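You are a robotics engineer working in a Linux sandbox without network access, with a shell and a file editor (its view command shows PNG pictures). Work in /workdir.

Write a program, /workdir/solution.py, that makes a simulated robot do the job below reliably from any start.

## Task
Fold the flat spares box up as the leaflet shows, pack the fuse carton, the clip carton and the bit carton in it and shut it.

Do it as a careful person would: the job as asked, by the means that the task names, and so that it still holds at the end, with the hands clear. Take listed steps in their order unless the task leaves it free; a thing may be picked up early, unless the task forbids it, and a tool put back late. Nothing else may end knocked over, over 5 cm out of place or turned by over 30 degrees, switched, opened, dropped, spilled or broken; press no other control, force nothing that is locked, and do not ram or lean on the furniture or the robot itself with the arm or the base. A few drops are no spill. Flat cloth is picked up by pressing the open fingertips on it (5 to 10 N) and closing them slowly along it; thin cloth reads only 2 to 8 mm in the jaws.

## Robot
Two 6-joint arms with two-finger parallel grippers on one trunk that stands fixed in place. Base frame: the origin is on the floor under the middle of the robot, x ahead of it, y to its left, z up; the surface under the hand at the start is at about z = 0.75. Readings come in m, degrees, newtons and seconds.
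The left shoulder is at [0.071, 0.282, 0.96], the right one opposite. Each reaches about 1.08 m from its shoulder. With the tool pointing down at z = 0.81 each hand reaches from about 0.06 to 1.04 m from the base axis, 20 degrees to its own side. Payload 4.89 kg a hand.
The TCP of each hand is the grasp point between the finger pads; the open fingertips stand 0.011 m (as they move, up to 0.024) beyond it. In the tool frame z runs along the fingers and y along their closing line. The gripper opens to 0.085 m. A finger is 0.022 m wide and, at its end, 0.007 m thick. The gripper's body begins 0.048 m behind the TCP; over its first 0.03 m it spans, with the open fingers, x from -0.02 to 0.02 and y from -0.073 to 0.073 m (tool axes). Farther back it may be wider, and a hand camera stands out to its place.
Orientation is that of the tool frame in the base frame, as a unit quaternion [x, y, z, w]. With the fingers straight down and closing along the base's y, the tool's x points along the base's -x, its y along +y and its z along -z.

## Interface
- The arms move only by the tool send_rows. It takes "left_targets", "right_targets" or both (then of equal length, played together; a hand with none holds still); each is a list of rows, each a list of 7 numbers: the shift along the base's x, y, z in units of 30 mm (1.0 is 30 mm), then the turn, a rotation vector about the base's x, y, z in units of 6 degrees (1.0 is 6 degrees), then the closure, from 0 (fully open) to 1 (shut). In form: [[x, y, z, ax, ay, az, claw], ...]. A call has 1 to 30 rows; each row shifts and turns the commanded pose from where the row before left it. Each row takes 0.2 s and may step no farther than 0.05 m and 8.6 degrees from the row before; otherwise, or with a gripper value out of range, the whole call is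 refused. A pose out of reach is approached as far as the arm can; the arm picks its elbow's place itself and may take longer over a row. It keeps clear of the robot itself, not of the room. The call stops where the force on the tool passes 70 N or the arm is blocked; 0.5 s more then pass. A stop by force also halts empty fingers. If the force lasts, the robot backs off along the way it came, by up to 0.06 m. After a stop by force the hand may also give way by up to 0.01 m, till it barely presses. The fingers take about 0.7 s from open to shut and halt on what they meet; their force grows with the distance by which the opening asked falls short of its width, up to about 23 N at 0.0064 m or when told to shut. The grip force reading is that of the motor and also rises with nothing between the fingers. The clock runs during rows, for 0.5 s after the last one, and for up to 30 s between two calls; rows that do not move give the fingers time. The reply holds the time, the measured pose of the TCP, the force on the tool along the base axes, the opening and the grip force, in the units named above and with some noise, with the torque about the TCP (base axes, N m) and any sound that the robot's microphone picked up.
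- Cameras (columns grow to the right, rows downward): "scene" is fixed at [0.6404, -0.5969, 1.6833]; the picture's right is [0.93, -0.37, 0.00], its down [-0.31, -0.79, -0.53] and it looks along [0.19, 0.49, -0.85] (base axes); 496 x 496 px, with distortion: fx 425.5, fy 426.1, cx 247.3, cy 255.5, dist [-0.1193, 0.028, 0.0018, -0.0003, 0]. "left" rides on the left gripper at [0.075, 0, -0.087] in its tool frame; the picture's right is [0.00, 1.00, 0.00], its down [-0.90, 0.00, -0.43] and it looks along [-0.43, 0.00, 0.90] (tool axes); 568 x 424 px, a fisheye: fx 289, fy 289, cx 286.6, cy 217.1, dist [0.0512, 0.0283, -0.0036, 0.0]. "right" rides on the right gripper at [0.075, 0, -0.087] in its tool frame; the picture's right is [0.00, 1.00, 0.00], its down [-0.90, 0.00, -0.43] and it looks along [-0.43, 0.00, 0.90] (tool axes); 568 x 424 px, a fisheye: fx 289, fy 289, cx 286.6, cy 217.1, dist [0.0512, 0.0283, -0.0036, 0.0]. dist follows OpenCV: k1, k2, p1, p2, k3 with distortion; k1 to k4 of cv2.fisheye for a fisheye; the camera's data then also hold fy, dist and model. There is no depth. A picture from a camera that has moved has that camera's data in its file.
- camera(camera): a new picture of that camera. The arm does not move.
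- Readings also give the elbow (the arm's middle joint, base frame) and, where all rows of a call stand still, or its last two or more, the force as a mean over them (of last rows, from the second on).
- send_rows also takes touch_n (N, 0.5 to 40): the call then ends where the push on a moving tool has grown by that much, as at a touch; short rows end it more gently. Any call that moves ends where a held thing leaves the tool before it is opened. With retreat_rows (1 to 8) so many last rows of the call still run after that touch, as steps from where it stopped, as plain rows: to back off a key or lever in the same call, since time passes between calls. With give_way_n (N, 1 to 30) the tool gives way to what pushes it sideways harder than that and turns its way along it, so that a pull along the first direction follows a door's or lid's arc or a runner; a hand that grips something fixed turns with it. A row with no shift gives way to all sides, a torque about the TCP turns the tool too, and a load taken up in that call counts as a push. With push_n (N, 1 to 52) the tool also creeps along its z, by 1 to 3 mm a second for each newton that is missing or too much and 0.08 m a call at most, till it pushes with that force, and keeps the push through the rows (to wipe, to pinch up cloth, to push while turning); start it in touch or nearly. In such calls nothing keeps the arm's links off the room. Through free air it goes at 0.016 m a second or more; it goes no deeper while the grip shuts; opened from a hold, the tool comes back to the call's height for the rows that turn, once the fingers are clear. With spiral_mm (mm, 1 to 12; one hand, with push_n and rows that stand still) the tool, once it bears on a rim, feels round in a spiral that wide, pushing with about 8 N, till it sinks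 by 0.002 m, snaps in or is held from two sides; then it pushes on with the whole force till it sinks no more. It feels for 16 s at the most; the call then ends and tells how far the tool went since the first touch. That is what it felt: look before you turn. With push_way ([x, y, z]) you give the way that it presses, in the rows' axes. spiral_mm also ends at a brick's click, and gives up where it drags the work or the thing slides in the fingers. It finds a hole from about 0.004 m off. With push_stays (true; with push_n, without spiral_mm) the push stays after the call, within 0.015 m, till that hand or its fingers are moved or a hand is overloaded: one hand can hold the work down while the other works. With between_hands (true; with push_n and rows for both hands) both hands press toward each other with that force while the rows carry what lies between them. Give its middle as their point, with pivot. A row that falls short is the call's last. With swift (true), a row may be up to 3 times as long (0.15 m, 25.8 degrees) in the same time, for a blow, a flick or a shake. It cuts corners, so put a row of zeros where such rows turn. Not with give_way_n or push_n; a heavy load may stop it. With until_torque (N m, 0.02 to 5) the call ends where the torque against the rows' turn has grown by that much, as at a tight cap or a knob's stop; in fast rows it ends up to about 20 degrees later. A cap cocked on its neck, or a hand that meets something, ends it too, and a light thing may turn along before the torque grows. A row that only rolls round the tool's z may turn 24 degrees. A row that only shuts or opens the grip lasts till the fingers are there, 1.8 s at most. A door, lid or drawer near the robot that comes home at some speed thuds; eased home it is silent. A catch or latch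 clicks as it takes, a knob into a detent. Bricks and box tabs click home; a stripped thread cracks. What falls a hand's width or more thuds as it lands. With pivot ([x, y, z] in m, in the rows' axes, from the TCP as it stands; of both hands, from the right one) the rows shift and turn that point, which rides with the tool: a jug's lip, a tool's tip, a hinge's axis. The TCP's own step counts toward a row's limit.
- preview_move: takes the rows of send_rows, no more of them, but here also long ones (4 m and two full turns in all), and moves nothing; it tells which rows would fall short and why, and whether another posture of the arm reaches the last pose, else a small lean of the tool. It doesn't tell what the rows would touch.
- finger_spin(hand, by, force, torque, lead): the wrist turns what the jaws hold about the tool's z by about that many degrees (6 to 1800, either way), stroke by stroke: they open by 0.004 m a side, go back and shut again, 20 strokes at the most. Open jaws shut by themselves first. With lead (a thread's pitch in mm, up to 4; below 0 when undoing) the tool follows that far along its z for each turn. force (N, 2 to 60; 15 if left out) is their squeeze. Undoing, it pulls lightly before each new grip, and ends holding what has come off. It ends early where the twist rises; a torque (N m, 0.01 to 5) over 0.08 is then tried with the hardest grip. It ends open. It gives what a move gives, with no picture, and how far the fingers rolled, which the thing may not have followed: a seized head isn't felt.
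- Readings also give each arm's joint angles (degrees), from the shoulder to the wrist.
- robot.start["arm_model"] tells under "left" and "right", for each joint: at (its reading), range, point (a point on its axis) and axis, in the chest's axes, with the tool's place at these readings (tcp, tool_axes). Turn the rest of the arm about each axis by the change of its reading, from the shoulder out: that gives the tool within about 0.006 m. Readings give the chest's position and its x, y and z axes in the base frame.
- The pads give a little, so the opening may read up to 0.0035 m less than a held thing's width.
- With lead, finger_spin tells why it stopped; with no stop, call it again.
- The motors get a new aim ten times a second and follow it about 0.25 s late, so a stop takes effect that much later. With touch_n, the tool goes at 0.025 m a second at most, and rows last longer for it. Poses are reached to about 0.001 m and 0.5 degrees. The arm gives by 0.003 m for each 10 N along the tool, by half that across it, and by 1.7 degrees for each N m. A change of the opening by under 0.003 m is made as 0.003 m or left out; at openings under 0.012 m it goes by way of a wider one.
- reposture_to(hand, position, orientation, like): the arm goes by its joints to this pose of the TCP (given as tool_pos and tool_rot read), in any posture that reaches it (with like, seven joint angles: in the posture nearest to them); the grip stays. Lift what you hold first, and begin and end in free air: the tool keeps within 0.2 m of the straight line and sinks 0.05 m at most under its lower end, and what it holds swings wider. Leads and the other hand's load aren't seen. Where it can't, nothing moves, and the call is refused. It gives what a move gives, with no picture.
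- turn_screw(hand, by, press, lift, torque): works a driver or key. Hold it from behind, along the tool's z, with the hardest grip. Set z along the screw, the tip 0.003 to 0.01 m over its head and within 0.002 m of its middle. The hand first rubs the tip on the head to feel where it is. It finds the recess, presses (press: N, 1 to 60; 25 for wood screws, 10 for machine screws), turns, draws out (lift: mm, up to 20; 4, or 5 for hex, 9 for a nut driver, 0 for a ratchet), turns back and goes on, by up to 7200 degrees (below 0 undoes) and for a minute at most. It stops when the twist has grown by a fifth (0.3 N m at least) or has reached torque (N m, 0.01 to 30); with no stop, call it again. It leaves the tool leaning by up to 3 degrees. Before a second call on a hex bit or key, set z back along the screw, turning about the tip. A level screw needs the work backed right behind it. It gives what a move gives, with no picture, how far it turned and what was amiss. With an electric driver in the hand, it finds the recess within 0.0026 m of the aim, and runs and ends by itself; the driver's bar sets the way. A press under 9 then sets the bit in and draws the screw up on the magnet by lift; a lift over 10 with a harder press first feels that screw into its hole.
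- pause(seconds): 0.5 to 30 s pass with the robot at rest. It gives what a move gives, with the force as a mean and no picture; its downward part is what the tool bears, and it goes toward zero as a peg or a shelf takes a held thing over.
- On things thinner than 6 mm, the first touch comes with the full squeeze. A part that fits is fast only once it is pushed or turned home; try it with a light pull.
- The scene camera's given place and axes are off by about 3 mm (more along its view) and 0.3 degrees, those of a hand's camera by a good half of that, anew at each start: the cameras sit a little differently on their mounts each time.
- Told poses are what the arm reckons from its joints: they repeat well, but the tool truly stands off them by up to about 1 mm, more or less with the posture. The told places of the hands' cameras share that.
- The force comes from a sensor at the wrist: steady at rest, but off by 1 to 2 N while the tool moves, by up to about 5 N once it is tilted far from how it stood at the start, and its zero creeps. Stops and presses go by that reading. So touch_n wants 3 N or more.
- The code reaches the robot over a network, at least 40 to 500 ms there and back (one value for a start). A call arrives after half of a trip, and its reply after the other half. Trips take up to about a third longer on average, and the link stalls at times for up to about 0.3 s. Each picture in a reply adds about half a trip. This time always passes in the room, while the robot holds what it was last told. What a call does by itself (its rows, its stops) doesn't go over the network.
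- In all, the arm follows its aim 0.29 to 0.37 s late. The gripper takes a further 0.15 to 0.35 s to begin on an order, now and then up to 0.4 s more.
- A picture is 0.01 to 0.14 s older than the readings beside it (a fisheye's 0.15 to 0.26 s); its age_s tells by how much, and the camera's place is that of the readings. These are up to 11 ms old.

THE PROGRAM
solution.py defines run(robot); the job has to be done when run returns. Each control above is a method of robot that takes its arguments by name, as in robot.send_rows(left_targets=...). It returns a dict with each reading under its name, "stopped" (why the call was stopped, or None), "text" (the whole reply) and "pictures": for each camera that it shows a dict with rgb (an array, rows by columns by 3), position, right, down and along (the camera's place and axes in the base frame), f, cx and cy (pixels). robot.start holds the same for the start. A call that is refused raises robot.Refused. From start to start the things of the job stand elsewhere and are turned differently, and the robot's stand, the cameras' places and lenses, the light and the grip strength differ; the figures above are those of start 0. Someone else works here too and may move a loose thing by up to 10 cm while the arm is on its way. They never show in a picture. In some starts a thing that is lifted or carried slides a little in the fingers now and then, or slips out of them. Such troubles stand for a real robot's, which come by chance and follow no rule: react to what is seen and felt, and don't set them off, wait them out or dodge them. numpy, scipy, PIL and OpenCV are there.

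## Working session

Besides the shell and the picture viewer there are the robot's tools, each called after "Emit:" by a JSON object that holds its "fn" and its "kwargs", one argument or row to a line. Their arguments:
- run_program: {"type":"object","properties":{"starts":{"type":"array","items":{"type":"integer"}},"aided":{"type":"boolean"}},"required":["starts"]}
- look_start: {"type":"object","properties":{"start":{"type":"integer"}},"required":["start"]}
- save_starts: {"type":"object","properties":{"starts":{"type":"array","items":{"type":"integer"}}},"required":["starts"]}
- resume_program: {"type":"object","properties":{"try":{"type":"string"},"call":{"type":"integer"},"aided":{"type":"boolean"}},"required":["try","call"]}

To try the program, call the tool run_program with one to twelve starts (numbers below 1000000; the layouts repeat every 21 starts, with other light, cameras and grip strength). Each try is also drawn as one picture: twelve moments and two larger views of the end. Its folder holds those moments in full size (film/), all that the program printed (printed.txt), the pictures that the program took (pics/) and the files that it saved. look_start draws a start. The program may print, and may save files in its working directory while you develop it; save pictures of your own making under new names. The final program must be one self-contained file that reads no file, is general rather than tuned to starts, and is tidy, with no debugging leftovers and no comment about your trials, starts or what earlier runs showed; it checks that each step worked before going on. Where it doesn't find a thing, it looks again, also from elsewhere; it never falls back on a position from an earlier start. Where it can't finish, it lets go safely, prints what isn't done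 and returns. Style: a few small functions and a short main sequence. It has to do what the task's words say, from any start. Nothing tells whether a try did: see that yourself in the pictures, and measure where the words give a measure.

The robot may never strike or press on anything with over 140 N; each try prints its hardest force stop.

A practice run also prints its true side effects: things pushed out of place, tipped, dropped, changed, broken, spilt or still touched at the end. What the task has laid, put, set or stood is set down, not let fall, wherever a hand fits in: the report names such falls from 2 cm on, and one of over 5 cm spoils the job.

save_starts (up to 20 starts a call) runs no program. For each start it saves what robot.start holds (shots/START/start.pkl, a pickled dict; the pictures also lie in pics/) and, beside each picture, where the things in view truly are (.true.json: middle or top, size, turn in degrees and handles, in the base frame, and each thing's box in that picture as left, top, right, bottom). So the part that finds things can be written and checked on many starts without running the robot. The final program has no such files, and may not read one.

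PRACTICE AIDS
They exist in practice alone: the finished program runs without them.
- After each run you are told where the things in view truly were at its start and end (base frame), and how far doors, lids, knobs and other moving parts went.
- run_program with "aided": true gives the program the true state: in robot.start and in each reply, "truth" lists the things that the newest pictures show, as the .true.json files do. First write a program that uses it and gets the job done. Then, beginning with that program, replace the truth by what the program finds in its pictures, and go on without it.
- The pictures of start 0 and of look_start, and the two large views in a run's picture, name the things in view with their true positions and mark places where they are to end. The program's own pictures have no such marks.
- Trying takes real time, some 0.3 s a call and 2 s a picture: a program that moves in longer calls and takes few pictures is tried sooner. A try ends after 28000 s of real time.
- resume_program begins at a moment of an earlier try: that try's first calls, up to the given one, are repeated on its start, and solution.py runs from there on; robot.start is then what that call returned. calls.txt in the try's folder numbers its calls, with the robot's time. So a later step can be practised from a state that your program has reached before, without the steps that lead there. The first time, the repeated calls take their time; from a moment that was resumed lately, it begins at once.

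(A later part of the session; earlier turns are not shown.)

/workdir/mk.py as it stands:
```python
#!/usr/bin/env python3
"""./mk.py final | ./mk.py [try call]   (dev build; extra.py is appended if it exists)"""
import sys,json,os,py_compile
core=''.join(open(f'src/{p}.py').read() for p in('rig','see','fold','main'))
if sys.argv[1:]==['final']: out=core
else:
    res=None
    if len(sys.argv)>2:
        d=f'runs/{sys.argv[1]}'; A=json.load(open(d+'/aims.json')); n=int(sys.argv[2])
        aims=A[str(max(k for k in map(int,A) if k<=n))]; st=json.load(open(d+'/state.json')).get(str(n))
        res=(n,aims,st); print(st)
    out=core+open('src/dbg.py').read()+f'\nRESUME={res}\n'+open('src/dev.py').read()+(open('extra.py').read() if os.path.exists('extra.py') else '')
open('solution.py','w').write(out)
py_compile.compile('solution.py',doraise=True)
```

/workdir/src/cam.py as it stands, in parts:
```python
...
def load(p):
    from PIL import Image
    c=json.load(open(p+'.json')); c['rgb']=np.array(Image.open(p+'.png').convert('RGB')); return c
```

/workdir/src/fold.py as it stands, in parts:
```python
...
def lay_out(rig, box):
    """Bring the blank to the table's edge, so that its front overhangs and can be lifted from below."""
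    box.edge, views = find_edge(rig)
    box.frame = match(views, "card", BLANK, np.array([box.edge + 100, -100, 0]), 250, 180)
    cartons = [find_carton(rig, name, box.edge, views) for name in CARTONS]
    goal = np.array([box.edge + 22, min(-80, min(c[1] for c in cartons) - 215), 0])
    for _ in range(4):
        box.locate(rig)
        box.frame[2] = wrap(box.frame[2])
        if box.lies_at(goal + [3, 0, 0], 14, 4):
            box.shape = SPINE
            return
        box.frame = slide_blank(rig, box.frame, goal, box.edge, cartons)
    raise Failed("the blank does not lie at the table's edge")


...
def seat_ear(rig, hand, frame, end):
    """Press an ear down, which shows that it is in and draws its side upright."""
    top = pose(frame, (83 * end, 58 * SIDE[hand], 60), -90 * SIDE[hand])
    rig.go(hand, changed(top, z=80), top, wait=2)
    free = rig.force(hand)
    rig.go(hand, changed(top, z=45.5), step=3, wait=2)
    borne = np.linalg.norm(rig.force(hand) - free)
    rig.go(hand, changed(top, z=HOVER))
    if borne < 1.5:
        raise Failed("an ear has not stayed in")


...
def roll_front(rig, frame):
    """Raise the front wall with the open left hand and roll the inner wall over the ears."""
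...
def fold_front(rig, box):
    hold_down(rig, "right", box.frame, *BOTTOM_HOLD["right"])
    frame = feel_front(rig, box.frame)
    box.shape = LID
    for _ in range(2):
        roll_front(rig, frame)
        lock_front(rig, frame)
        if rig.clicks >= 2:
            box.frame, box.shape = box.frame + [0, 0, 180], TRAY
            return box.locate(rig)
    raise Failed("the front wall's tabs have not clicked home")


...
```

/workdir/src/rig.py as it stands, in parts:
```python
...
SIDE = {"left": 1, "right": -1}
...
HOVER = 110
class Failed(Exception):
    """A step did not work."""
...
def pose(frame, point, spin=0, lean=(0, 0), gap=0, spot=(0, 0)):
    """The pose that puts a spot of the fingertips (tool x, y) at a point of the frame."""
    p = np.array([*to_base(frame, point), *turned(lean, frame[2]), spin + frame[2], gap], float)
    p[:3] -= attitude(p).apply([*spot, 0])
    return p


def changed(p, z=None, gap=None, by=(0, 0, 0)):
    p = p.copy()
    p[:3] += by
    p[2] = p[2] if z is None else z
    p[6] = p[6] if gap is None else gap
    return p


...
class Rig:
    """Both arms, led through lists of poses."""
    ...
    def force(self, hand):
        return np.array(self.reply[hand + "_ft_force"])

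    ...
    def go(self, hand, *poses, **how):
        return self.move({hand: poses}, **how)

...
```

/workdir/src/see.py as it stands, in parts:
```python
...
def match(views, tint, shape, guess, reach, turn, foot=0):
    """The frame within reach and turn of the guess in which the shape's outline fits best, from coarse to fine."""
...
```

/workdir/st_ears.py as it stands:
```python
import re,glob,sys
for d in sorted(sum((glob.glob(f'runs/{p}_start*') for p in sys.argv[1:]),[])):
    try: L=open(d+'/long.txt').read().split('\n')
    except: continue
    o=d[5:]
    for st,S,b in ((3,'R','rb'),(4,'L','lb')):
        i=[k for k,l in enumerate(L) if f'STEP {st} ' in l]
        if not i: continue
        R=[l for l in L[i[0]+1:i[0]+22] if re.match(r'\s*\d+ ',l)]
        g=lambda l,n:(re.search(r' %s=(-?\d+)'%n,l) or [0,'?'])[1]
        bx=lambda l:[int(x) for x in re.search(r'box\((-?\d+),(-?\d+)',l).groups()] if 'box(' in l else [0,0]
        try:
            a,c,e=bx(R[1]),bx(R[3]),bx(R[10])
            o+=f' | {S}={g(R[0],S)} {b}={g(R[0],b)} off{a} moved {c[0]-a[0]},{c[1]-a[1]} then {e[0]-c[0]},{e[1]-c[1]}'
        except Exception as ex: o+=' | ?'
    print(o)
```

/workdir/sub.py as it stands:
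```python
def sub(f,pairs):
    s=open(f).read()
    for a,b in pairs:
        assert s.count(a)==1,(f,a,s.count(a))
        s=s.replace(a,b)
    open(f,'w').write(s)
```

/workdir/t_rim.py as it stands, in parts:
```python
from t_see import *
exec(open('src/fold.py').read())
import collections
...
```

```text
start 55: the program ran to its end; ended at 537 s after 232 calls; force stops 0; side effects: none; picture: runs/053_start55/film.png
truly, at the start (base frame, m): flat spares box middle [0.696, -0.068, 0.751], turned -19.0 degrees; fuse carton middle [0.837, 0.339, 0.769], turned 94.0 degrees; flat spares box inside top [0.697, -0.066, 0.753], turned -19.0 degrees; clip carton middle [0.756, 0.328, 0.769], turned 98.0 degrees; bit carton middle [0.675, 0.317, 0.768], turned 102.0 degrees; flat spares box left front ear middle [0.554, -0.138, 0.751], turned to -0.0 degrees (shut 90.0, open 0.0); flat spares box left side middle [0.591, -0.031, 0.751], turned to 0.0 degrees (shut 90.0, open 0.0); flat spares box front wall middle [0.659, -0.173, 0.751], turned to -0.0 degrees (shut 90.0, open 0.0); flat spares box wall top middle [0.65, -0.199, 0.751], turned to -0.0 degrees (shut 90.0, open 0.0); flat spares box inner wall middle [0.641, -0.225, 0.751], turned to -0.0 degrees (shut 90.0, open 0.0); flat spares box left back ear middle [0.628, 0.073, 0.751], turned to 0.0 degrees (shut 90.0, open 0.0); flat spares box back wall middle [0.733, 0.037, 0.751], turned to -0.0 degrees (shut 90.0, open 0.0); flat spares box right front ear middle [0.764, -0.211, 0.751], turned to -0.0 degrees (shut 90.0, open 0.0); flat spares box right side middle [0.801, -0.105, 0.751], turned to 0.0 degrees (shut 90.0, open 0.0); spares board middle [0.756, 0.328, 0.754],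 turned 98.0 degrees; flat spares box left lid wing middle [0.673, 0.173, 0.751], turned to 0.0 degrees (shut 90.0, open 0.0)
truly, at the end (base frame, m): flat spares box right lid wing middle [0.693, 0.005, 0.781], turned to 95.0 degrees (shut 90.0, open 0.0); flat spares box left lid wing middle [0.664, -0.153, 0.781], turned to 96.9 degrees (shut 90.0, open 0.0); flat spares box right side middle [0.698, 0.01, 0.776], turned to 90.3 degrees (shut 90.0, open 0.0); flat spares box left side middle [0.666, -0.16, 0.776], turned to 89.9 degrees (shut 90.0, open 0.0); flat spares box lid middle [0.675, -0.074, 0.8], turned to 92.7 degrees (shut 90.0, open 0.0); flat spares box wall top middle [0.764, -0.09, 0.801], turned to 81.4 degrees (shut 90.0, open 0.0); flat spares box inner wall middle [0.76, -0.09, 0.777], turned to 97.6 degrees (shut 90.0, open 0.0); flat spares box front wall middle [0.767, -0.091, 0.776], turned to 89.5 degrees (shut 90.0, open 0.0); flat spares box back wall middle [0.596, -0.059, 0.776], turned to 87.5 degrees (shut 90.0, open 0.0); big cross-head screwdriver middle [0.845, -0.425, 0.76], turned -72.0 degrees; spares board middle [0.756, 0.328, 0.754], turned 98.0 degrees; mains tester screwdriver middle [0.914, -0.419, 0.756], turned -61.0 degrees; tester flag label middle [0.905, -0.445, 0.754], turned to 4.0 degrees (shut 0.0, open 170.0); toolbox latch middle [0.991, -0.439, 0.81], turned to 160.0 degrees (shut 0.0, open 160.0)
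truly, parts that move: flat spares box left front ear turns from 90 (shut) to 0 (open) degrees: -0 at the start, -62.6 to 149 on the way, 89.6 at the end; flat spares box left side turns from 90 (shut) to 0 (open) degrees: 0 at the start, 0 to 156 on the way, 89.9 at the end; flat spares box front wall turns from 90 (shut) to 0 (open) degrees: -0 at the start, -1.3 to 90.6 on the way, 89.5 at the end; flat spares box wall top turns from 90 (shut) to 0 (open) degrees: -0 at the start, -0.1 to 97.7 on the way, 81.4 at the end; flat spares box inner wall turns from 90 (shut) to 0 (open) degrees: -0 at the start, -0 to 109.8 on the way, 97.6 at the end; flat spares box left back ear turns from 90 (shut) to 0 (open) degrees: 0 at the start, -62.5 to 160.7 on the way, 89.5 at the end; flat spares box back wall turns from 90 (shut) to 0 (open) degrees: -0 at the start, -0.9 to 90.5 on the way, 87.5 at the end; flat spares box right front ear turns from 90 (shut) to 0 (open) degrees: -0 at the start, -71.1 to 145.2 on the way, 89.6 at the end
feel: true-seen 2.6 true-felt 3.2
seen err mean [0.9 1.5 0.2] max [2.3 1.9 0.8]
232 shut    box(0,-1,0,h180,t0) L=90 R=90 lf=90 rf=90 lb=90 rb=90 T=81 lid=93 lw=97 rw=95 fl=87

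start 56: the program ran to its end; ended at 597 s after 233 calls; force stops 0; side effects: none; picture: runs/053_start56/film.png
truly, at the start (base frame, m): flat spares box middle [0.727, -0.243, 0.751], turned 19.0 degrees; fuse carton middle [0.607, 0.162, 0.769], turned -103.0 degrees; flat spares box inside top [0.727, -0.242, 0.753], turned 19.0 degrees; clip carton middle [0.688, 0.149, 0.769], turned -99.0 degrees; bit carton middle [0.769, 0.136, 0.768], turned -95.0 degrees; flat spares box left side middle [0.622, -0.279, 0.751], turned to 0.0 degrees (shut 90.0, open 0.0); flat spares box left front ear middle [0.659, -0.386, 0.751], turned to -0.0 degrees (shut 90.0, open 0.0); flat spares box left back ear middle [0.586, -0.175, 0.751], turned to 0.0 degrees (shut 90.0, open 0.0); flat spares box front wall middle [0.764, -0.348, 0.751], turned to -0.0 degrees (shut 90.0, open 0.0); flat spares box wall top middle [0.773, -0.375, 0.751], turned to -0.0 degrees (shut 90.0, open 0.0); flat spares box back wall middle [0.691, -0.138, 0.751], turned to -0.0 degrees (shut 90.0, open 0.0); spares board middle [0.688, 0.149, 0.754], turned -99.0 degrees; flat spares box inner wall middle [0.782, -0.401, 0.751], turned to -0.0 degrees (shut 90.0, open 0.0); flat spares box lid flap middle [0.623, 0.058, 0.751], turned to 0.0 degrees (shut 90.0, open 0.0); flat spares box left lid wing middle [0.56, -0.068, 0.751], turned to 0.0 degrees (shut 90.0, open 0.0); flat spares box right side middle [0.832, -0.207, 0.751], turned to 0.0 degrees (shut 90.0, open 0.0)
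truly, at the end (base frame, m): flat spares box left lid wing middle [0.662, -0.153, 0.78], turned to 98.4 degrees (shut 90.0, open 0.0); flat spares box right lid wing middle [0.692, 0.004, 0.78], turned to 93.4 degrees (shut 90.0, open 0.0); flat spares box left side middle [0.665, -0.161, 0.776], turned to 89.9 degrees (shut 90.0, open 0.0); flat spares box right side middle [0.697, 0.009, 0.776], turned to 90.1 degrees (shut 90.0, open 0.0); flat spares box lid middle [0.674, -0.075, 0.799], turned to 93.4 degrees (shut 90.0, open 0.0); flat spares box wall top middle [0.763, -0.092, 0.801], turned to 81.9 degrees (shut 90.0, open 0.0); spares board middle [0.688, 0.149, 0.754], turned -99.0 degrees; flat spares box lid flap middle [0.755, -0.09, 0.778], turned to 86.3 degrees (shut 90.0, open 0.0); flat spares box inner wall middle [0.759, -0.091, 0.777], turned to 97.2 degrees (shut 90.0, open 0.0); flat spares box front wall middle [0.766, -0.092, 0.776], turned to 89.5 degrees (shut 90.0, open 0.0); flat spares box back wall middle [0.595, -0.06, 0.776], turned to 87.5 degrees (shut 90.0, open 0.0)
truly, parts that move: flat spares box left side turns from 90 (shut) to 0 (open) degrees: 0 at the start, 0 to 157.7 on the way, 89.9 at the end; flat spares box left front ear turns from 90 (shut) to 0 (open) degrees: -0 at the start, -68.1 to 149.9 on the way, 89.6 at the end; flat spares box left back ear turns from 90 (shut) to 0 (open) degrees: 0 at the start, -68.1 to 157.4 on the way, 89.4 at the end; flat spares box front wall turns from 90 (shut) to 0 (open) degrees: -0 at the start, -1.3 to 90.5 on the way, 89.5 at the end; flat spares box wall top turns from 90 (shut) to 0 (open) degrees: -0 at the start, -0 to 97.8 on the way, 81.9 at the end; flat spares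 box back wall turns from 90 (shut) to 0 (open) degrees: -0 at the start, -0.7 to 90.5 on the way, 87.5 at the end; flat spares box inner wall turns from 90 (shut) to 0 (open) degrees: -0 at the start, -0 to 109 on the way, 97.2 at the end; flat spares box lid flap turns from 90 (shut) to 0 (open) degrees: 0 at the start, 0 to 106.1 on the way, 86.3 at the end
feel: true-seen 0.2 true-felt 2.4
seen err mean [0.7 2.7 0.2] max [1.4 4.7 0.4]
233 shut    box(1,-4,0,h180,t0) L=90 R=90 lf=90 rf=90 lb=89 rb=90 T=82 lid=93 lw=98 rw=93

start 57: the program ran to its end; ended at 563 s after 233 calls; force stops 0; side effects: none; picture: runs/053_start57/film.png
truly, at the start (base frame, m): flat spares box middle [0.837, -0.13, 0.751], turned 25.0 degrees; fuse carton middle [0.878, 0.335, 0.769], turned 101.0 degrees; flat spares box inside top [0.836, -0.128, 0.753], turned 25.0 degrees; clip carton middle [0.799, 0.314, 0.769], turned 105.0 degrees; bit carton middle [0.719, 0.292, 0.768], turned 109.0 degrees; flat spares box left back ear middle [0.689, -0.077, 0.751], turned to 0.0 degrees (shut 90.0, open 0.0); flat spares box left side middle [0.736, -0.177, 0.751], turned to 0.0 degrees (shut 90.0, open 0.0); flat spares box left lid wing middle [0.651, 0.027, 0.751], turned to 0.0 degrees (shut 90.0, open 0.0); flat spares box lid flap middle [0.701, 0.159, 0.751], turned to 0.0 degrees (shut 90.0, open 0.0); flat spares box left front ear middle [0.784, -0.279, 0.751], turned to -0.0 degrees (shut 90.0, open 0.0); flat spares box back wall middle [0.789, -0.029, 0.751], turned to -0.0 degrees (shut 90.0, open 0.0); spares board middle [0.799, 0.314, 0.754], turned 105.0 degrees; flat spares box lid middle [0.744, 0.067, 0.751], turned to -0.0 degrees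 (shut 90.0, open 0.0); flat spares box front wall middle [0.884, -0.23, 0.751], turned to -0.0 degrees (shut 90.0, open 0.0); flat spares box right lid wing middle [0.834, 0.113, 0.751], turned to 0.0 degrees (shut 90.0, open 0.0); flat spares box wall top middle [0.896, -0.256, 0.751], turned to -0.0 degrees (shut 90.0, open 0.0)
truly, at the end (base frame, m): flat spares box right lid wing middle [0.759, 0.005, 0.782], turned to 94.4 degrees (shut 90.0, open 0.0); flat spares box left lid wing middle [0.729, -0.153, 0.782], turned to 97.1 degrees (shut 90.0, open 0.0); flat spares box right side middle [0.764, 0.01, 0.776], turned to 90.2 degrees (shut 90.0, open 0.0); flat spares box left side middle [0.731, -0.16, 0.776], turned to 89.9 degrees (shut 90.0, open 0.0); flat spares box lid middle [0.741, -0.074, 0.801], turned to 92.3 degrees (shut 90.0, open 0.0); flat spares box wall top middle [0.83, -0.091, 0.801], turned to 82.2 degrees (shut 90.0, open 0.0); flat spares box inner wall middle [0.826, -0.09, 0.777], turned to 96.9 degrees (shut 90.0, open 0.0); flat spares box front wall middle [0.833, -0.091, 0.776], turned to 89.5 degrees (shut 90.0, open 0.0); flat spares box back wall middle [0.661, -0.059, 0.776], turned to 87.4 degrees (shut 90.0, open 0.0); spares board middle [0.799, 0.314, 0.754], turned 105.0 degrees; big cross-head screwdriver middle [0.945, -0.475, 0.76], turned -72.0 degrees
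truly, parts that move: flat spares box left back ear turns from 90 (shut) to 0 (open) degrees: 0 at the start, -60.3 to 158.8 on the way, 89.4 at the end; flat spares box left side turns from 90 (shut) to 0 (open) degrees: 0 at the start, 0 to 155.3 on the way, 89.9 at the end; flat spares box left lid wing turns from 90 (shut) to 0 (open) degrees: 0 at the start, 0 to 165.1 on the way, 97.1 at the end; flat spares box lid flap turns from 90 (shut) to 0 (open) degrees: 0 at the start, 0 to 103.8 on the way, 87.3 at the end; flat spares box left front ear turns from 90 (shut) to 0 (open) degrees: -0 at the start, -60.4 to 148 on the way, 89.6 at the end; flat spares box back wall turns from 90 (shut) to 0 (open) degrees: -0 at the start, -1.6 to 90.5 on the way, 87.4 at the end; flat spares box lid turns from 90 (shut) to 0 (open) degrees: -0 at the start, -1.8 to 92.3 on the way, 92.3 at the end; flat spares box front wall turns from 90 (shut) to 0 (open) degrees: -0 at the start, -1.3 to 90.6 on the way, 89.5 at the end
feel: true-seen 1.5 true-felt 2.3
seen err mean [1.  0.9 0.3] max [2.  1.7 0.4]
233 shut    box(2,0,0,h180,t0) L=90 R=90 lf=90 rf=90 lb=89 rb=90 T=82 lid=92 lw=97 rw=94 fl=87

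start 58: the program ran to its end; ended at 617 s after 234 calls; force stops 0; side effects: none; picture: runs/053_start58/film.png
truly, at the start (base frame, m): flat spares box middle [0.679, -0.065, 0.751], turned -42.0 degrees; fuse carton middle [0.792, 0.296, 0.769], turned 62.0 degrees; flat spares box inside top [0.68, -0.064, 0.753], turned -42.0 degrees; clip carton middle [0.717, 0.329, 0.769], turned 66.0 degrees; bit carton middle [0.642, 0.362, 0.768], turned 70.0 degrees; flat spares box front wall middle [0.604, -0.148, 0.751], turned to -0.0 degrees (shut 90.0, open 0.0); flat spares box wall top middle [0.586, -0.168, 0.751], turned to -0.0 degrees (shut 90.0, open 0.0); flat spares box left front ear middle [0.521, -0.074, 0.751], turned to -0.0 degrees (shut 90.0, open 0.0); flat spares box left side middle [0.597, 0.009, 0.751], turned to 0.0 degrees (shut 90.0, open 0.0); flat spares box inner wall middle [0.567, -0.189, 0.751], turned to -0.0 degrees (shut 90.0, open 0.0); flat spares box right front ear middle [0.686, -0.223, 0.751], turned to -0.0 degrees (shut 90.0, open 0.0); flat spares box right side middle [0.761, -0.14, 0.751], turned to 0.0 degrees (shut 90.0, open 0.0); flat spares box back wall middle [0.754, 0.017, 0.751], turned to -0.0 degrees (shut 90.0, open 0.0); flat spares box left back ear middle [0.671, 0.091, 0.751], turned to 0.0 degrees (shut 90.0, open 0.0); flat spares box right back ear middle [0.836, -0.058, 0.751], turned to 0.0 degrees (shut 90.0, open 0.0); flat spares box lid middle [0.825, 0.096, 0.751], turned to 0.0 degrees (shut 90.0, open 0.0)
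truly, at the end (base frame, m): flat spares box right lid wing middle [0.692, 0.003, 0.782], turned to 96.6 degrees (shut 90.0, open 0.0); flat spares box left lid wing middle [0.663, -0.153, 0.782], turned to 97.8 degrees (shut 90.0, open 0.0); flat spares box left side middle [0.666, -0.161, 0.776], turned to 89.9 degrees (shut 90.0, open 0.0); flat spares box right side middle [0.697, 0.009, 0.776], turned to 90.0 degrees (shut 90.0, open 0.0); flat spares box lid middle [0.675, -0.075, 0.801], turned to 92.2 degrees (shut 90.0, open 0.0); flat spares box wall top middle [0.764, -0.091, 0.801], turned to 81.4 degrees (shut 90.0, open 0.0); flat spares box inner wall middle [0.76, -0.09, 0.777], turned to 97.7 degrees (shut 90.0, open 0.0); flat spares box front wall middle [0.767, -0.091, 0.776], turned to 89.5 degrees (shut 90.0, open 0.0); flat spares box back wall middle [0.595, -0.06, 0.776], turned to 87.5 degrees (shut 90.0, open 0.0); big cross-head screwdriver middle [0.795, -0.475, 0.76], turned -72.0 degrees; spares board middle [0.717, 0.329, 0.754], turned 66.0 degrees; mains tester screwdriver middle [0.864, -0.469, 0.756], turned -61.0 degrees; tester flag label middle [0.855, -0.495, 0.754], turned to 4.0 degrees (shut 0.0, open 170.0); toolbox latch middle [0.941, -0.489, 0.81], turned to 160.0 degrees (shut 0.0, open 160.0); left tray link middle [1.058, -0.357, 0.851], turned to 120.0 degrees (shut 0.0, open 120.0)
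truly, parts that move: flat spares box front wall turns from 90 (shut) to 0 (open) degrees: -0 at the start, -1.3 to 90.5 on the way, 89.5 at the end; flat spares box wall top turns from 90 (shut) to 0 (open) degrees: -0 at the start, -0.1 to 97.6 on the way, 81.4 at the end; flat spares box left front ear turns from 90 (shut) to 0 (open) degrees: -0 at the start, -68.4 to 146 on the way, 89.6 at the end; flat spares box left side turns from 90 (shut) to 0 (open) degrees: 0 at the start, 0 to 157.7 on the way, 89.9 at the end; flat spares box inner wall turns from 90 (shut) to 0 (open) degrees: -0 at the start, -0 to 109.2 on the way, 97.7 at the end; flat spares box right front ear turns from 90 (shut) to 0 (open) degrees: -0 at the start, -70.9 to 144.8 on the way, 89.6 at the end; flat spares box right side turns from 90 (shut) to 0 (open) degrees: 0 at the start, 0 to 158.5 on the way, 90 at the end; flat spares box back wall turns from 90 (shut) to 0 (open) degrees: -0 at the start, -0.8 to 90.6 on the way, 87.5 at the end
feel: true-seen 5.1 true-felt 2.6
seen err mean [2.2 0.4 0.2] max [3.4 1.  0.4]
234 shut    box(1,-1,0,h-180,t0) L=90 R=90 lf=90 rf=90 lb=90 rb=90 T=81 lid=92 lw=98 rw=97 fl=87

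start 60: the program ran to its end; ended at 639 s after 260 calls; force stops 0; side effects: none; picture: runs/053_start60/film.png
truly, at the start (base frame, m): flat spares box middle [0.839, -0.047, 0.751], turned 156.0 degrees; fuse carton middle [0.696, 0.302, 0.769], turned -77.0 degrees; flat spares box inside top [0.838, -0.049, 0.753], turned 156.0 degrees; clip carton middle [0.775, 0.326, 0.769], turned -73.0 degrees; bit carton middle [0.853, 0.351, 0.768], turned -69.0 degrees; spares board middle [0.775, 0.326, 0.754], turned -73.0 degrees; flat spares box right back ear middle [0.693, -0.104, 0.751], turned to 0.0 degrees (shut 90.0, open 0.0); flat spares box right lid wing middle [0.658, -0.209, 0.751], turned to 0.0 degrees (shut 90.0, open 0.0); flat spares box right side middle [0.737, -0.003, 0.751], turned to -0.0 degrees (shut 90.0, open 0.0); flat spares box lid middle [0.751, -0.246, 0.751], turned to -0.0 degrees (shut 90.0, open 0.0); flat spares box back wall middle [0.794, -0.149, 0.751], turned to -0.0 degrees (shut 90.0, open 0.0); steel parts dish middle [0.78, 0.64, 0.762], turned -90.0 degrees; flat spares box lid flap middle [0.711, -0.339, 0.751], turned to 0.0 degrees (shut 90.0, open 0.0); flat spares box right front ear middle [0.782, 0.1, 0.751], turned to -0.0 degrees (shut 90.0, open 0.0); flat spares box left lid wing middle [0.843, -0.29, 0.751], turned to 0.0 degrees (shut 90.0, open 0.0); flat spares box left back ear middle [0.896, -0.193, 0.751], turned to 0.0 degrees (shut 90.0, open 0.0)
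truly, at the end (base frame, m): flat spares box left lid wing middle [0.678, -0.153, 0.782], turned to 96.8 degrees (shut 90.0, open 0.0); flat spares box right lid wing middle [0.708, 0.004, 0.782], turned to 95.1 degrees (shut 90.0, open 0.0); flat spares box left side middle [0.68, -0.16, 0.776], turned to 89.8 degrees (shut 90.0, open 0.0); flat spares box right side middle [0.713, 0.01, 0.776], turned to 90.1 degrees (shut 90.0, open 0.0); flat spares box lid middle [0.69, -0.074, 0.801], turned to 92.3 degrees (shut 90.0, open 0.0); flat spares box wall top middle [0.779, -0.091, 0.801], turned to 81.6 degrees (shut 90.0, open 0.0); flat spares box lid flap middle [0.771, -0.089, 0.781], turned to 87.3 degrees (shut 90.0, open 0.0); flat spares box inner wall middle [0.775, -0.09, 0.777], turned to 97.4 degrees (shut 90.0, open 0.0); flat spares box front wall middle [0.782, -0.092, 0.776], turned to 89.5 degrees (shut 90.0, open 0.0); flat spares box back wall middle [0.611, -0.059, 0.776], turned to 87.4 degrees (shut 90.0, open 0.0); spares board middle [0.775, 0.326, 0.754], turned -73.0 degrees; big cross-head screwdriver middle [0.895, -0.475, 0.76], turned -72.0 degrees
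truly, parts that move: flat spares box right back ear turns from 90 (shut) to 0 (open) degrees: 0 at the start, -70.3 to 159.5 on the way, 89.6 at the end; flat spares box right lid wing turns from 90 (shut) to 0 (open) degrees: 0 at the start, 0 to 161.9 on the way, 95.1 at the end; flat spares box right side turns from 90 (shut) to 0 (open) degrees: -0 at the start, -0 to 158.3 on the way, 90.1 at the end; flat spares box lid turns from 90 (shut) to 0 (open) degrees: -0 at the start, -1.9 to 92.3 on the way, 92.3 at the end; flat spares box back wall turns from 90 (shut) to 0 (open) degrees: -0 at the start, -1.6 to 90.5 on the way, 87.4 at the end; flat spares box lid flap turns from 90 (shut) to 0 (open) degrees: 0 at the start, 0 to 103.8 on the way, 87.3 at the end; flat spares box right front ear turns from 90 (shut) to 0 (open) degrees: -0 at the start, -70.4 to 145.6 on the way, 89.6 at the end; flat spares box left lid wing turns from 90 (shut) to 0 (open) degrees: 0 at the start, 0 to 164.5 on the way, 96.8 at the end
feel: true-seen 1.5 true-felt 2.9
seen err mean [1.1 0.5 0.2] max [2.2 1.4 0.5]
260 shut    box(2,-0,0,h180,t0) L=90 R=90 lf=90 rf=90 lb=89 rb=90 T=82 lid=92 lw=97 rw=95 fl=87

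start 62: the program ran to its end; ended at 586 s after 233 calls; force stops 0; side effects: none; picture: runs/053_start62/film.png
truly, at the start (base frame, m): flat spares box middle [0.662, -0.221, 0.751], turned -76.0 degrees; fuse carton middle [0.748, 0.234, 0.769], turned 93.0 degrees; flat spares box inside top [0.664, -0.221, 0.753], turned -76.0 degrees; clip carton middle [0.667, 0.224, 0.769], turned 97.0 degrees; bit carton middle [0.585, 0.214, 0.768], turned 101.0 degrees; flat spares box left front ear middle [0.525, -0.142, 0.751], turned to -0.0 degrees (shut 90.0, open 0.0); spares board middle [0.667, 0.224, 0.754], turned 97.0 degrees; flat spares box front wall middle [0.554, -0.249, 0.751], turned to -0.0 degrees (shut 90.0, open 0.0); flat spares box wall top middle [0.527, -0.256, 0.751], turned to -0.0 degrees (shut 90.0, open 0.0); flat spares box inner wall middle [0.501, -0.263, 0.751], turned to -0.0 degrees (shut 90.0, open 0.0); flat spares box left side middle [0.634, -0.114, 0.751], turned to -0.0 degrees (shut 90.0, open 0.0); flat spares box right front ear middle [0.581, -0.357, 0.751], turned to -0.0 degrees (shut 90.0, open 0.0); flat spares box right side middle [0.69, -0.329, 0.751], turned to -0.0 degrees (shut 90.0, open 0.0); flat spares box left back ear middle [0.741, -0.086, 0.751], turned to 0.0 degrees (shut 90.0, open 0.0); flat spares box back wall middle [0.77, -0.194, 0.751], turned to -0.0 degrees (shut 90.0, open 0.0); flat spares box right back ear middle [0.797, -0.301, 0.751], turned to 0.0 degrees (shut 90.0, open 0.0)
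truly, at the end (base frame, m): flat spares box left lid wing middle [0.663, -0.153, 0.781], turned to 98.3 degrees (shut 90.0, open 0.0); flat spares box right lid wing middle [0.689, 0.004, 0.781], turned to 95.8 degrees (shut 90.0, open 0.0); flat spares box left side middle [0.666, -0.161, 0.776], turned to 90.1 degrees (shut 90.0, open 0.0); flat spares box right side middle [0.694, 0.009, 0.776], turned to 90.2 degrees (shut 90.0, open 0.0); flat spares box lid middle [0.673, -0.075, 0.8], turned to 92.7 degrees (shut 90.0, open 0.0); flat spares box wall top middle [0.762, -0.09, 0.801], turned to 82.3 degrees (shut 90.0, open 0.0); flat spares box lid flap middle [0.754, -0.088, 0.78], turned to 87.0 degrees (shut 90.0, open 0.0); flat spares box inner wall middle [0.759, -0.089, 0.777], turned to 96.7 degrees (shut 90.0, open 0.0); flat spares box front wall middle [0.766, -0.09, 0.776], turned to 89.5 degrees (shut 90.0, open 0.0); flat spares box back wall middle [0.594, -0.061, 0.776], turned to 87.5 degrees (shut 90.0, open 0.0); spares board middle [0.667, 0.224, 0.754], turned 97.0 degrees; big cross-head screwdriver middle [0.795, -0.525, 0.76], turned -72.0 degrees; mains tester screwdriver middle [0.864, -0.519, 0.756], turned -61.0 degrees
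truly, parts that move: flat spares box left front ear turns from 90 (shut) to 0 (open) degrees: -0 at the start, -66.4 to 147.9 on the way, 89.6 at the end; flat spares box front wall turns from 90 (shut) to 0 (open) degrees: -0 at the start, -1.3 to 90.5 on the way, 89.5 at the end; flat spares box wall top turns from 90 (shut) to 0 (open) degrees: -0 at the start, -0 to 97.6 on the way, 82.3 at the end; flat spares box inner wall turns from 90 (shut) to 0 (open) degrees: -0 at the start, -0 to 100.8 on the way, 96.7 at the end; flat spares box left side turns from 90 (shut) to 0 (open) degrees: -0 at the start, -0 to 157.2 on the way, 90.1 at the end; flat spares box right front ear turns from 90 (shut) to 0 (open) degrees: -0 at the start, -71.5 to 144.5 on the way, 89.6 at the end; flat spares box right side turns from 90 (shut) to 0 (open) degrees: -0 at the start, -0 to 158.7 on the way, 90.2 at the end; flat spares box left back ear turns from 90 (shut) to 0 (open) degrees: 0 at the start, -66.3 to 159 on the way, 89.4 at the end
feel: true-seen 1.8 true-felt 2.1
seen err mean [0.8 1.1 0.3] max [1.2 2.3 0.6]
233 shut    box(1,-2,0,h179,t0) L=90 R=90 lf=90 rf=90 lb=89 rb=90 T=82 lid=93 lw=98 rw=96 fl=87
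```

```bash
cd /workdir; sed -n '/STEP 3 /,/STEP 4/p' runs/053_start43/long.txt | cut -c1-220 | sed 's/ l\[[^]]*\]g0//' | head -24; grep "# err" runs/053_start43/long.txt | head -6; python3 st_ears.py 053; grep -n "STEP" runs/053_start60/long.txt | awk '{print $NF}' | tr '\n' ' '
```

```text
   # STEP 3 fold the right ears call 42
 43         f[-0.1 -0.5  0.6] r[  71.  -141.1  269.3]g85 f[ 0.7 -0.3 -0.5] box(6,1,1,h0,t0) L=92 R=91 lf=-37 rf=-33 lb=-37 rb=-33
 44         f[-4.   1.4 20. ] r[  70.4 -140.9  269.6]g85 f[-0.1  0.2  0. ] box(6,1,0,h0,t0) L=92 R=91 lf=-37 rf=-33 lb=-37 rb=-33
 45         f[-3.5  1.2 20.5] r[ 102.  -125.    24.5]g0 f[ 0.   0.5 -0.5] box(6,1,0,h0,t0) L=92 R=91 lf=-37 rf=-33 lb=-37 rb=-33
 46         f[-1.9  0.7 19.6] r[ 51.4 -59.3  20.5]g0 f[ 0.4  0.6 -0.1] box(7,1,0,h0,t0) L=92 R=85 lf=-37 rf=-33 lb=-37 rb=160
 47         f[-1.5  0.4 19.6] r[ 51.2 -59.4  20.3]g0 f[ 0.5  0.1 -0.3] box(7,1,0,h0,t0) L=92 R=85 lf=-37 rf=-33 lb=-37 rb=160
 48         f[-0.6 -0.1 18.8] r[117.9 -62.1 110.5]g0 f[-0.2  0.2 -0.6] box(7,1,0,h0,t0) L=92 R=84 lf=-37 rf=-33 lb=-37 rb=92
 49         f[-0.7  0.1 19.3] r[ 83.  -57.8  59.3]g0 f[ 0.   0.2 -0.2] box(7,1,0,h0,t0) L=92 R=84 lf=-37 lb=-37 rb=92
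 50         f[-1.  -0.1 19.5] r[ 82.8 -57.7  45.3]g0 f[-0.2 -0.4  0.3] box(7,1,0,h0,t0) L=92 R=85 lf=-37 lb=-37 rb=88
 51         f[-1.   0.2 19.1] r[ 83.3 -57.6 109.8]g0 f[-0.3 -0.5  0. ] box(7,1,0,h0,t0) L=92 R=85 lf=-37 rf=-33 lb=-37 rb=88
 52         f[ 0.4 -0.5 -0.1] r[ 83.6 -57.5 109.4]g0 f[-0.3 -0.4 -0.3] box(7,3,0,h0,t0) L=92 R=85 lf=-37 rf=-33 lb=-37 rb=88
 53         l[ 75.9 139.8 257.4]g85 f[-0.5 -0.4  0.2] r[  72.4 -140.1  256.7]g85 f[-0.4 -0.2 -0.4] box(7,3,0,h0,t0) L=92 R=85 lf=-37 rf=-33 lb=-37 rb=88
 55 seen    box(6,1,0,h0,t0) L=92 R=85 lf=-37 rf=-33 lb=-37 rb=88
   # err [6.4 0.7 0.3] [array([ 8.9, -0.6,  0.4]), array([3.8, 2. , 0.3])] [0.59, 0.69]
 56         f[ 0.3 -0.1  0.5] r[  72.2 -142.   269.6]g85 f[-0.2 -0.2  0.1] box(6,1,0,h0,t0) L=92 R=85 lf=-37 rf=-33 lb=-37 rb=88
 57         f[-4.6  1.6 22.6] r[  71.6 -141.9  270. ]g85 f[ 0.3 -0.3  0. ] box(6,1,0,h0,t0) L=92 R=85 lf=-37 rf=-33 lb=-37 rb=88
 58         f[-4.1  0.8 22.8] r[ 101.4 -125.4   24. ]g0 f[-0.  -0.1  0.1] box(6,-0,0,h0,t0) L=92 R=85 lf=-37 rf=-33 lb=-37 rb=88
 59         f[-2.3  0.4 22.2] r[ 50.8 -60.1  19.4]g0 f[-0.2  0.2  0. ] box(7,-0,0,h0,t0) L=92 R=85 lf=-37 rf=-33 lb=-37 rb=161
 60         f[-1.9  0.  22. ] r[ 50.7 -60.4  19.7]g0 f[-0.  -0.1  0.3] box(7,-0,0,h0,t0) L=92 R=84 lf=-37 rf=-33 lb=-37 rb=161
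 61         f[-1.7  0.1 21.8] r[118.  -62.5 109.8]g0 f[-0.5  0.8 -0.3] box(7,-0,0,h0,t0) L=92 R=84 lf=-37 rf=-33 lb=-37 rb=96
 62         f[-1.5 -0.3 21.8] r[ 82.8 -57.8  59.7]g0 f[-0.2 -0.1 -0.2] box(7,-0,0,h0,t0) L=92 R=84 lf=-37 lb=-37 rb=96
 63         f[-1.1 -0.8 21.4] r[ 83.  -57.   47.3]g0 f[-0.6  2.3  4.8] box(7,-0,0,h0,t0) L=92 R=90 lf=-37 rf=-33 lb=-37 rb=96
 64         f[-1.3 -0.2 21.5] r[ 82.3 -58.  110.3]g0 f[ 0.1 -0.2 -0.4] box(7,-0,0,h0,t0) L=92 R=90 lf=-37 rf=-33 lb=-37 rb=96
 65         f[-0.4 -1.  21.9] r[-101.4 -125.6   10.5]g0 f[-0.2  0.2  0. ] box(7,-0,0,h0,t0) L=92 R=90 lf=-37 rf=-33 lb=-37 rb=96
   # err [ 0.9 -1.9  0.3] [array([ 0.1, -3.3,  0.3]), array([ 1.6, -0.5,  0.4])] [0.73, 0.71]
   # err [5.5 0.3 0.2] [array([ 8.1, -2.2,  0.5]), array([ 2.9,  2.8, -0.1])] [0.63, 0.7]
   # err [ 5.6  0.7 -0.2] [array([ 8.2, -1.1, -0.1]), array([ 2.9,  2.5, -0.2])] [0.61, 0.72]
   # err [5.6 0.8 0.3] [array([ 8.2, -1. ,  0.4]), array([3. , 2.5, 0.2])] [0.6, 0.71]
   # err [6.4 0.7 0.3] [array([ 8.9, -0.6,  0.4]), array([3.8, 2. , 0.3])] [0.59, 0.69]
   # err [ 6.2 -0.   0.3] [array([ 8.8, -0.9,  0.1]), array([3.7, 0.8, 0.4])] [0.57, 0.73]
053_start42 | R=92 rb=-38 off[-1, -1] moved 1,0 then 0,-1 | L=91 lb=-34 off[-1, -2] moved 1,0 then 0,0
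053_start43 | R=91 rb=-33 off[6, 1] moved 1,0 then 0,2 | L=92 lb=-36 off[6, 0] moved 0,0 then 1,0
053_start45 | R=92 rb=-37 off[5, 0] moved 1,0 then 0,0 | L=91 lb=-35 off[5, 0] moved 1,0 then 1,0
053_start46 | R=91 rb=-35 off[2, 1] moved 1,0 then 0,0 | L=92 lb=-37 off[2, 1] moved 1,0 then 0,0
053_start48 | R=90 rb=-28 off[2, -1] moved 1,0 then 0,0 | L=90 lb=-31 off[2, -1] moved 0,0 then 1,0
053_start49 | R=87 rb=-19 off[0, 2] moved 1,0 then 0,0 | L=91 lb=-35 off[-1, 3] moved 1,0 then 0,0
053_start55 | R=92 rb=-38 off[2, -2] moved 1,0 then 0,0 | L=90 lb=-31 off[2, -2] moved 0,0 then 1,0
053_start56 | R=93 rb=-40 off[-1, -1] moved 0,0 then 1,-1 | L=92 lb=-36 off[-1, -1] moved 0,0 then 1,0
053_start57 | R=92 rb=-36 off[1, -2] moved 0,0 then 1,0 | L=90 lb=-30 off[1, -2] moved 0,0 then 1,0
053_start58 | R=92 rb=-38 off[3, -1] moved 1,0 then 0,0 | L=92 lb=-37 off[3, -1] moved 1,0 then 0,0
053_start60 | R=92 rb=-38 off[1, -1] moved 1,0 then 0,0 | L=90 lb=-29 off[1, -1] moved 0,0 then 1,0
053_start62 | R=92 rb=-39 off[1, -1] moved 1,-1 then 0,0 | L=91 lb=-34 off[1, 0] moved 0,0 then 1,0
0 30 42 54 73 92 136 147 159 171 183 193 209 225 241 
```

```bash
cd /workdir && sed -n '/STEP 5 /,/STEP 6/p' runs/053_start60/long.txt | cut -c1-230 | sed 's/ r\[[^]]*\]g0 f\[[^]]*\]//; s/ lb=.* F=/ F=/' | sed -n '8,44p'; python3 - <<'E'
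import re,glob,numpy as np
E={}
for d in glob.glob('runs/05[03]_*')+glob.glob('runs/043_*'):
    st=None; e=[]
    for l in open(d+'/long.txt'):
        m=re.search(r'STEP (\d+)',l)
        if m: st=int(m[1])
        m=re.match(r'\s+# err \[([^]]*)\]',l)
        if m and st in (1,2,3,4): e.append([float(x) for x in m[1].split()])
    if e: E[d]=np.mean(e,0)
A=np.array(list(E.values())); print(len(A),A.mean(0).round(2),A.std(0).round(2),A.min(0).round(1),A.max(0).round(1))
E
```

```text
 99         l[-97.9  84.2  30.2]g0 f[-0.8  0.1  0.1] box(2,-0,0,h1,t0) L=90 R=90 lf=84 rf=81 lb=89 rb=91
100         l[-96.4  84.9  30.5]g0 f[-3.1  0.3 -0.8] box(2,-0,0,h1,t0) L=89 R=90 lf=92 rf=81 lb=89 rb=91
101         l[-106.6   84.3  110.7]g0 f[-0.6  0.3  0. ] box(1,1,0,h1,t0) L=89 R=90 lf=84 rf=81 lb=89 rb=91
102         l[-210.3   35.   -58.1]g46 f[ 0.8  0.4 -0.7] box(1,1,0,h1,t0) L=89 R=90 lf=84 rf=81 lb=89 rb=91
103         l[-88.   34.7  69.2]g47 f[-1.8 -0.   2.9] box(2,1,0,h-0,t0) L=87 R=86 lf=90 rf=90 F=90 T=19 I=13
104         l[-69.9  34.6  32.3]g41 f[2.4 0.7 4.2] box(2,1,0,h-0,t0) L=90 R=90 lf=90 rf=91 F=90 T=97 I=13
105         l[-74.8  34.8  11.4]g31 f[ 3.4 -0.3 -0.6] box(3,-0,0,h-0,t0) L=90 R=90 lf=90 rf=90 F=90 T=98 I=58
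106         l[-74.6  34.8   9.8]g28 f[1.1 0.7 2.5] box(3,-0,0,h-0,t0) L=90 R=90 lf=90 rf=90 F=90 T=98 I=60
107         l[-75.   34.9   9.8]g25 f[ 6.3 -0.9  0.5] box(3,-0,0,h-0,t0) L=90 R=90 lf=90 rf=90 F=89 T=97 I=62
108         l[-77.8  34.9  10.4]g22 f[ 5.6 -1.7 -0.3] box(0,0,0,h1,t0) L=90 R=90 lf=90 rf=90 F=89 T=88 I=76
109         l[-80.2  34.8  11.2]g16 f[ 8.2 -3.  -2.6] box(0,0,0,h1,t0) L=90 R=90 lf=90 rf=90 F=89 T=75 I=95
   !110 stopped in row 4 (left hand): the held thing left the tool; the commanded pose is now the measured one
110         l[-83.   35.5  12.3]g10 f[ 1.9 -0.7  0.1] box(0,0,0,h1,t0) L=90 R=90 lf=90 rf=90 F=90 T=70 I=109
111         l[-83.1  35.3  12.6]g10 f[ 2.5  1.4 -2.9] box(0,0,0,h1,t0) L=90 R=90 lf=90 rf=90 F=90 T=70 I=109
112         l[-83.   35.3  13.1]g9 f[ 2.6  0.2 -2. ] box(0,0,1,h1,t0) L=90 R=90 lf=90 rf=90 F=90 T=71 I=109
113         l[-83.   35.   13.8]g30 f[-0.6  0.7  0.4] box(1,1,0,h1,t0) L=90 R=90 lf=90 rf=90 F=90 T=70 I=109
114         l[-82.9  35.2  70.1]g0 f[-0.3  0.6 -0.3] box(1,1,0,h1,t0) L=90 R=90 lf=90 rf=90 F=90 T=70 I=108
115         l[-82.8  35.1  53.4]g0 f[0.1 0.4 0.8] box(1,1,0,h1,t0) L=90 R=90 lf=90 rf=90 F=90 T=70 I=108
116         l[-82.6  35.   52.6]g0 f[-1.7  2.3 14.7] box(1,1,0,h1,t0) L=90 R=90 lf=90 rf=90 F=90 T=70 I=108
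117         l[-83.4  35.3 109.7]g0 f[ 0.4  0.  -1. ] box(1,1,0,h1,t0) L=90 R=90 lf=90 rf=90 F=90 T=70 I=108
118         l[-209.9   34.3  -58. ]g46 f[ 1.5  0.5 -1. ] box(1,1,0,h1,t0) L=90 R=90 lf=90 rf=90 F=90 T=70 I=108
119         l[-86.8  34.8  67.2]g46 f[ 0.9  0.1 -0.9] box(2,-0,0,h1,t0) L=90 R=90 lf=90 rf=90 F=90 T=70 I=108
120         l[-70.3  35.1  30.7]g43 f[ 1.   0.2 -0.2] box(2,-0,0,h1,t0) L=90 R=90 lf=90 rf=90 F=90 T=70 I=108
121         l[-75.   34.2  11.6]g29 f[-0.   0.5  0.2] box(2,-0,0,h1,t0) L=90 R=90 lf=90 rf=90 F=90 T=70 I=108
122         l[-74.4  34.3   9.2]g29 f[-0.3  0.8  0. ] box(2,-0,0,h1,t0) L=90 R=90 lf=90 rf=90 F=90 T=70 I=108
123         l[-76.1  34.8   9.6]g24 f[-0.1  0.5  0. ] box(2,-0,0,h1,t0) L=90 R=90 lf=90 rf=90 F=90 T=70 I=108
124         l[-79.2  34.5  11.2]g19 f[ 0.3  0.5 -0.5] box(2,-0,0,h1,t0) L=90 R=90 lf=90 rf=90 F=90 T=70 I=108
125         l[-81.5  34.9  13. ]g14 f[ 0.2  0.3 -0.2] box(2,-0,0,h1,t0) L=90 R=90 lf=90 rf=90 F=90 T=70 I=107
   !126 stopped in row 4 (left hand): the held thing left the tool; the commanded pose is now the measured one
126         l[-82.5  34.8  14.1]g10 f[ 1.5  0.3 -0.2] box(2,-0,0,h1,t0) L=90 R=90 lf=90 rf=90 F=90 T=77 I=102
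127         l[-83.2  34.9  13.9]g10 f[ 4.4 -1.3 -1.3] box(2,-0,0,h1,t0) L=90 R=90 lf=90 rf=90 F=90 T=78 I=102
128         l[-82.8  34.9  13.9]g10 f[ 5.8 -1.6 -0.4] box(2,-0,0,h1,t0) L=90 R=90 lf=90 rf=90 F=90 T=78 I=102
129         l[-84.3  35.2  14.5]g30 f[-0.1  0.4 -0.5] box(2,-0,0,h1,t0) L=90 R=90 lf=90 rf=90 F=90 T=78 I=101
130         l[-83.5  34.8  70.7]g0 f[-0.1  0.7 -0.8] box(2,-0,0,h1,t0) L=90 R=90 lf=90 rf=90 F=90 T=78 I=101
131         l[-83.9  34.9  54.3]g0 f[-0.   0.1 -1. ] box(2,-0,0,h1,t0) L=90 R=90 lf=90 rf=90 F=90 T=78 I=101
   !132 heard: click, click
132         l[-83.   34.6  51.5]g0 f[-1.1  2.1 11.3] box(2,-0,0,h1,t0) L=90 R=90 lf=90 rf=90 F=90 T=81 I=98
34 [ 1.05 -0.35  0.1 ] [1.76 1.34 0.2 ] [-3.2 -3.  -0.4] [5.9 2.9 0.6]
```

```bash
cd /workdir && python3 - <<'E'
from sub import sub
sub('src/fold.py',[('''    top = pose(frame, (83 * end, 58 * SIDE[hand], 60), -90 * SIDE[hand])
    rig.go(hand, changed(top, z=80), top, wait=2)
    free = rig.force(hand)
    rig.go(hand, changed(top, z=45.5), step=3, wait=2)
    borne = np.linalg.norm(rig.force(hand) - free)
    rig.go(hand, changed(top, z=HOVER))
    if borne < 1.5:
        raise Failed("an ear has not stayed in")
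''','''    for x in (84, 92, 76):
        top = pose(frame, (x * end, 58 * SIDE[hand], 60), -90 * SIDE[hand])
        rig.go(hand, changed(top, z=80), top, wait=2)
        free = rig.force(hand)
        rig.go(hand, changed(top, z=45.5), step=3, wait=2)
        borne = np.linalg.norm(rig.force(hand) - free)
        rig.go(hand, changed(top, z=HOVER))
        if borne > 1.5:
            return
    raise Failed("an ear has not stayed in")
'''),
('''    for _ in range(2):
        roll_front(rig, frame)''','''    for _ in range(4):
        roll_front(rig, frame)''')])
E
grep -n "STEP" runs/053_start42/long.txt | awk '{print $NF}' | tr '\n' ' '
cat > extra.py <<'E'

# sabotage: first placing of the bit carton aims at the rim; first shutting leaves the flap untucked
_put=put_carton; N=[0,0]
def put_carton(rig,name,tray,place):
    N[0]+=1
    return _put(rig,name,tray,(place[0],place[1]+45) if N[0]==1 else place)
_swing=swing_lid; _go=Rig.go
def swing_lid(rig,tray):
    N[1]+=1
    if N[1]==1: Rig.go=lambda g,h,*p,**k: None if h=='right' and k.get('step')==3 else _go(g,h,*p,**k)
    try: _swing(rig,tray)
    finally: Rig.go=_go
E
python3 -c "
import json; print({k:v['i'] for k,v in json.load(open('runs/053_start42/state.json')).items()})"
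```

```text
0 18 30 42 61 80 109 120 132 144 156 166 182 198 214 {'0': 0, '18': 1, '30': 2, '42': 3, '61': 4, '80': 5, '109': 6, '120': 7, '132': 8, '144': 9, '156': 10, '166': 11, '182': 12, '198': 13, '214': 14}
```

```bash
cd /workdir && ./mk.py 053_start42 198
```

```text
{'i': 13, 'frame': [680.2717879746667, -70.8978605440493, -9.444500000000001], 'edge': 506, 'shape': 'TRAY'}
```

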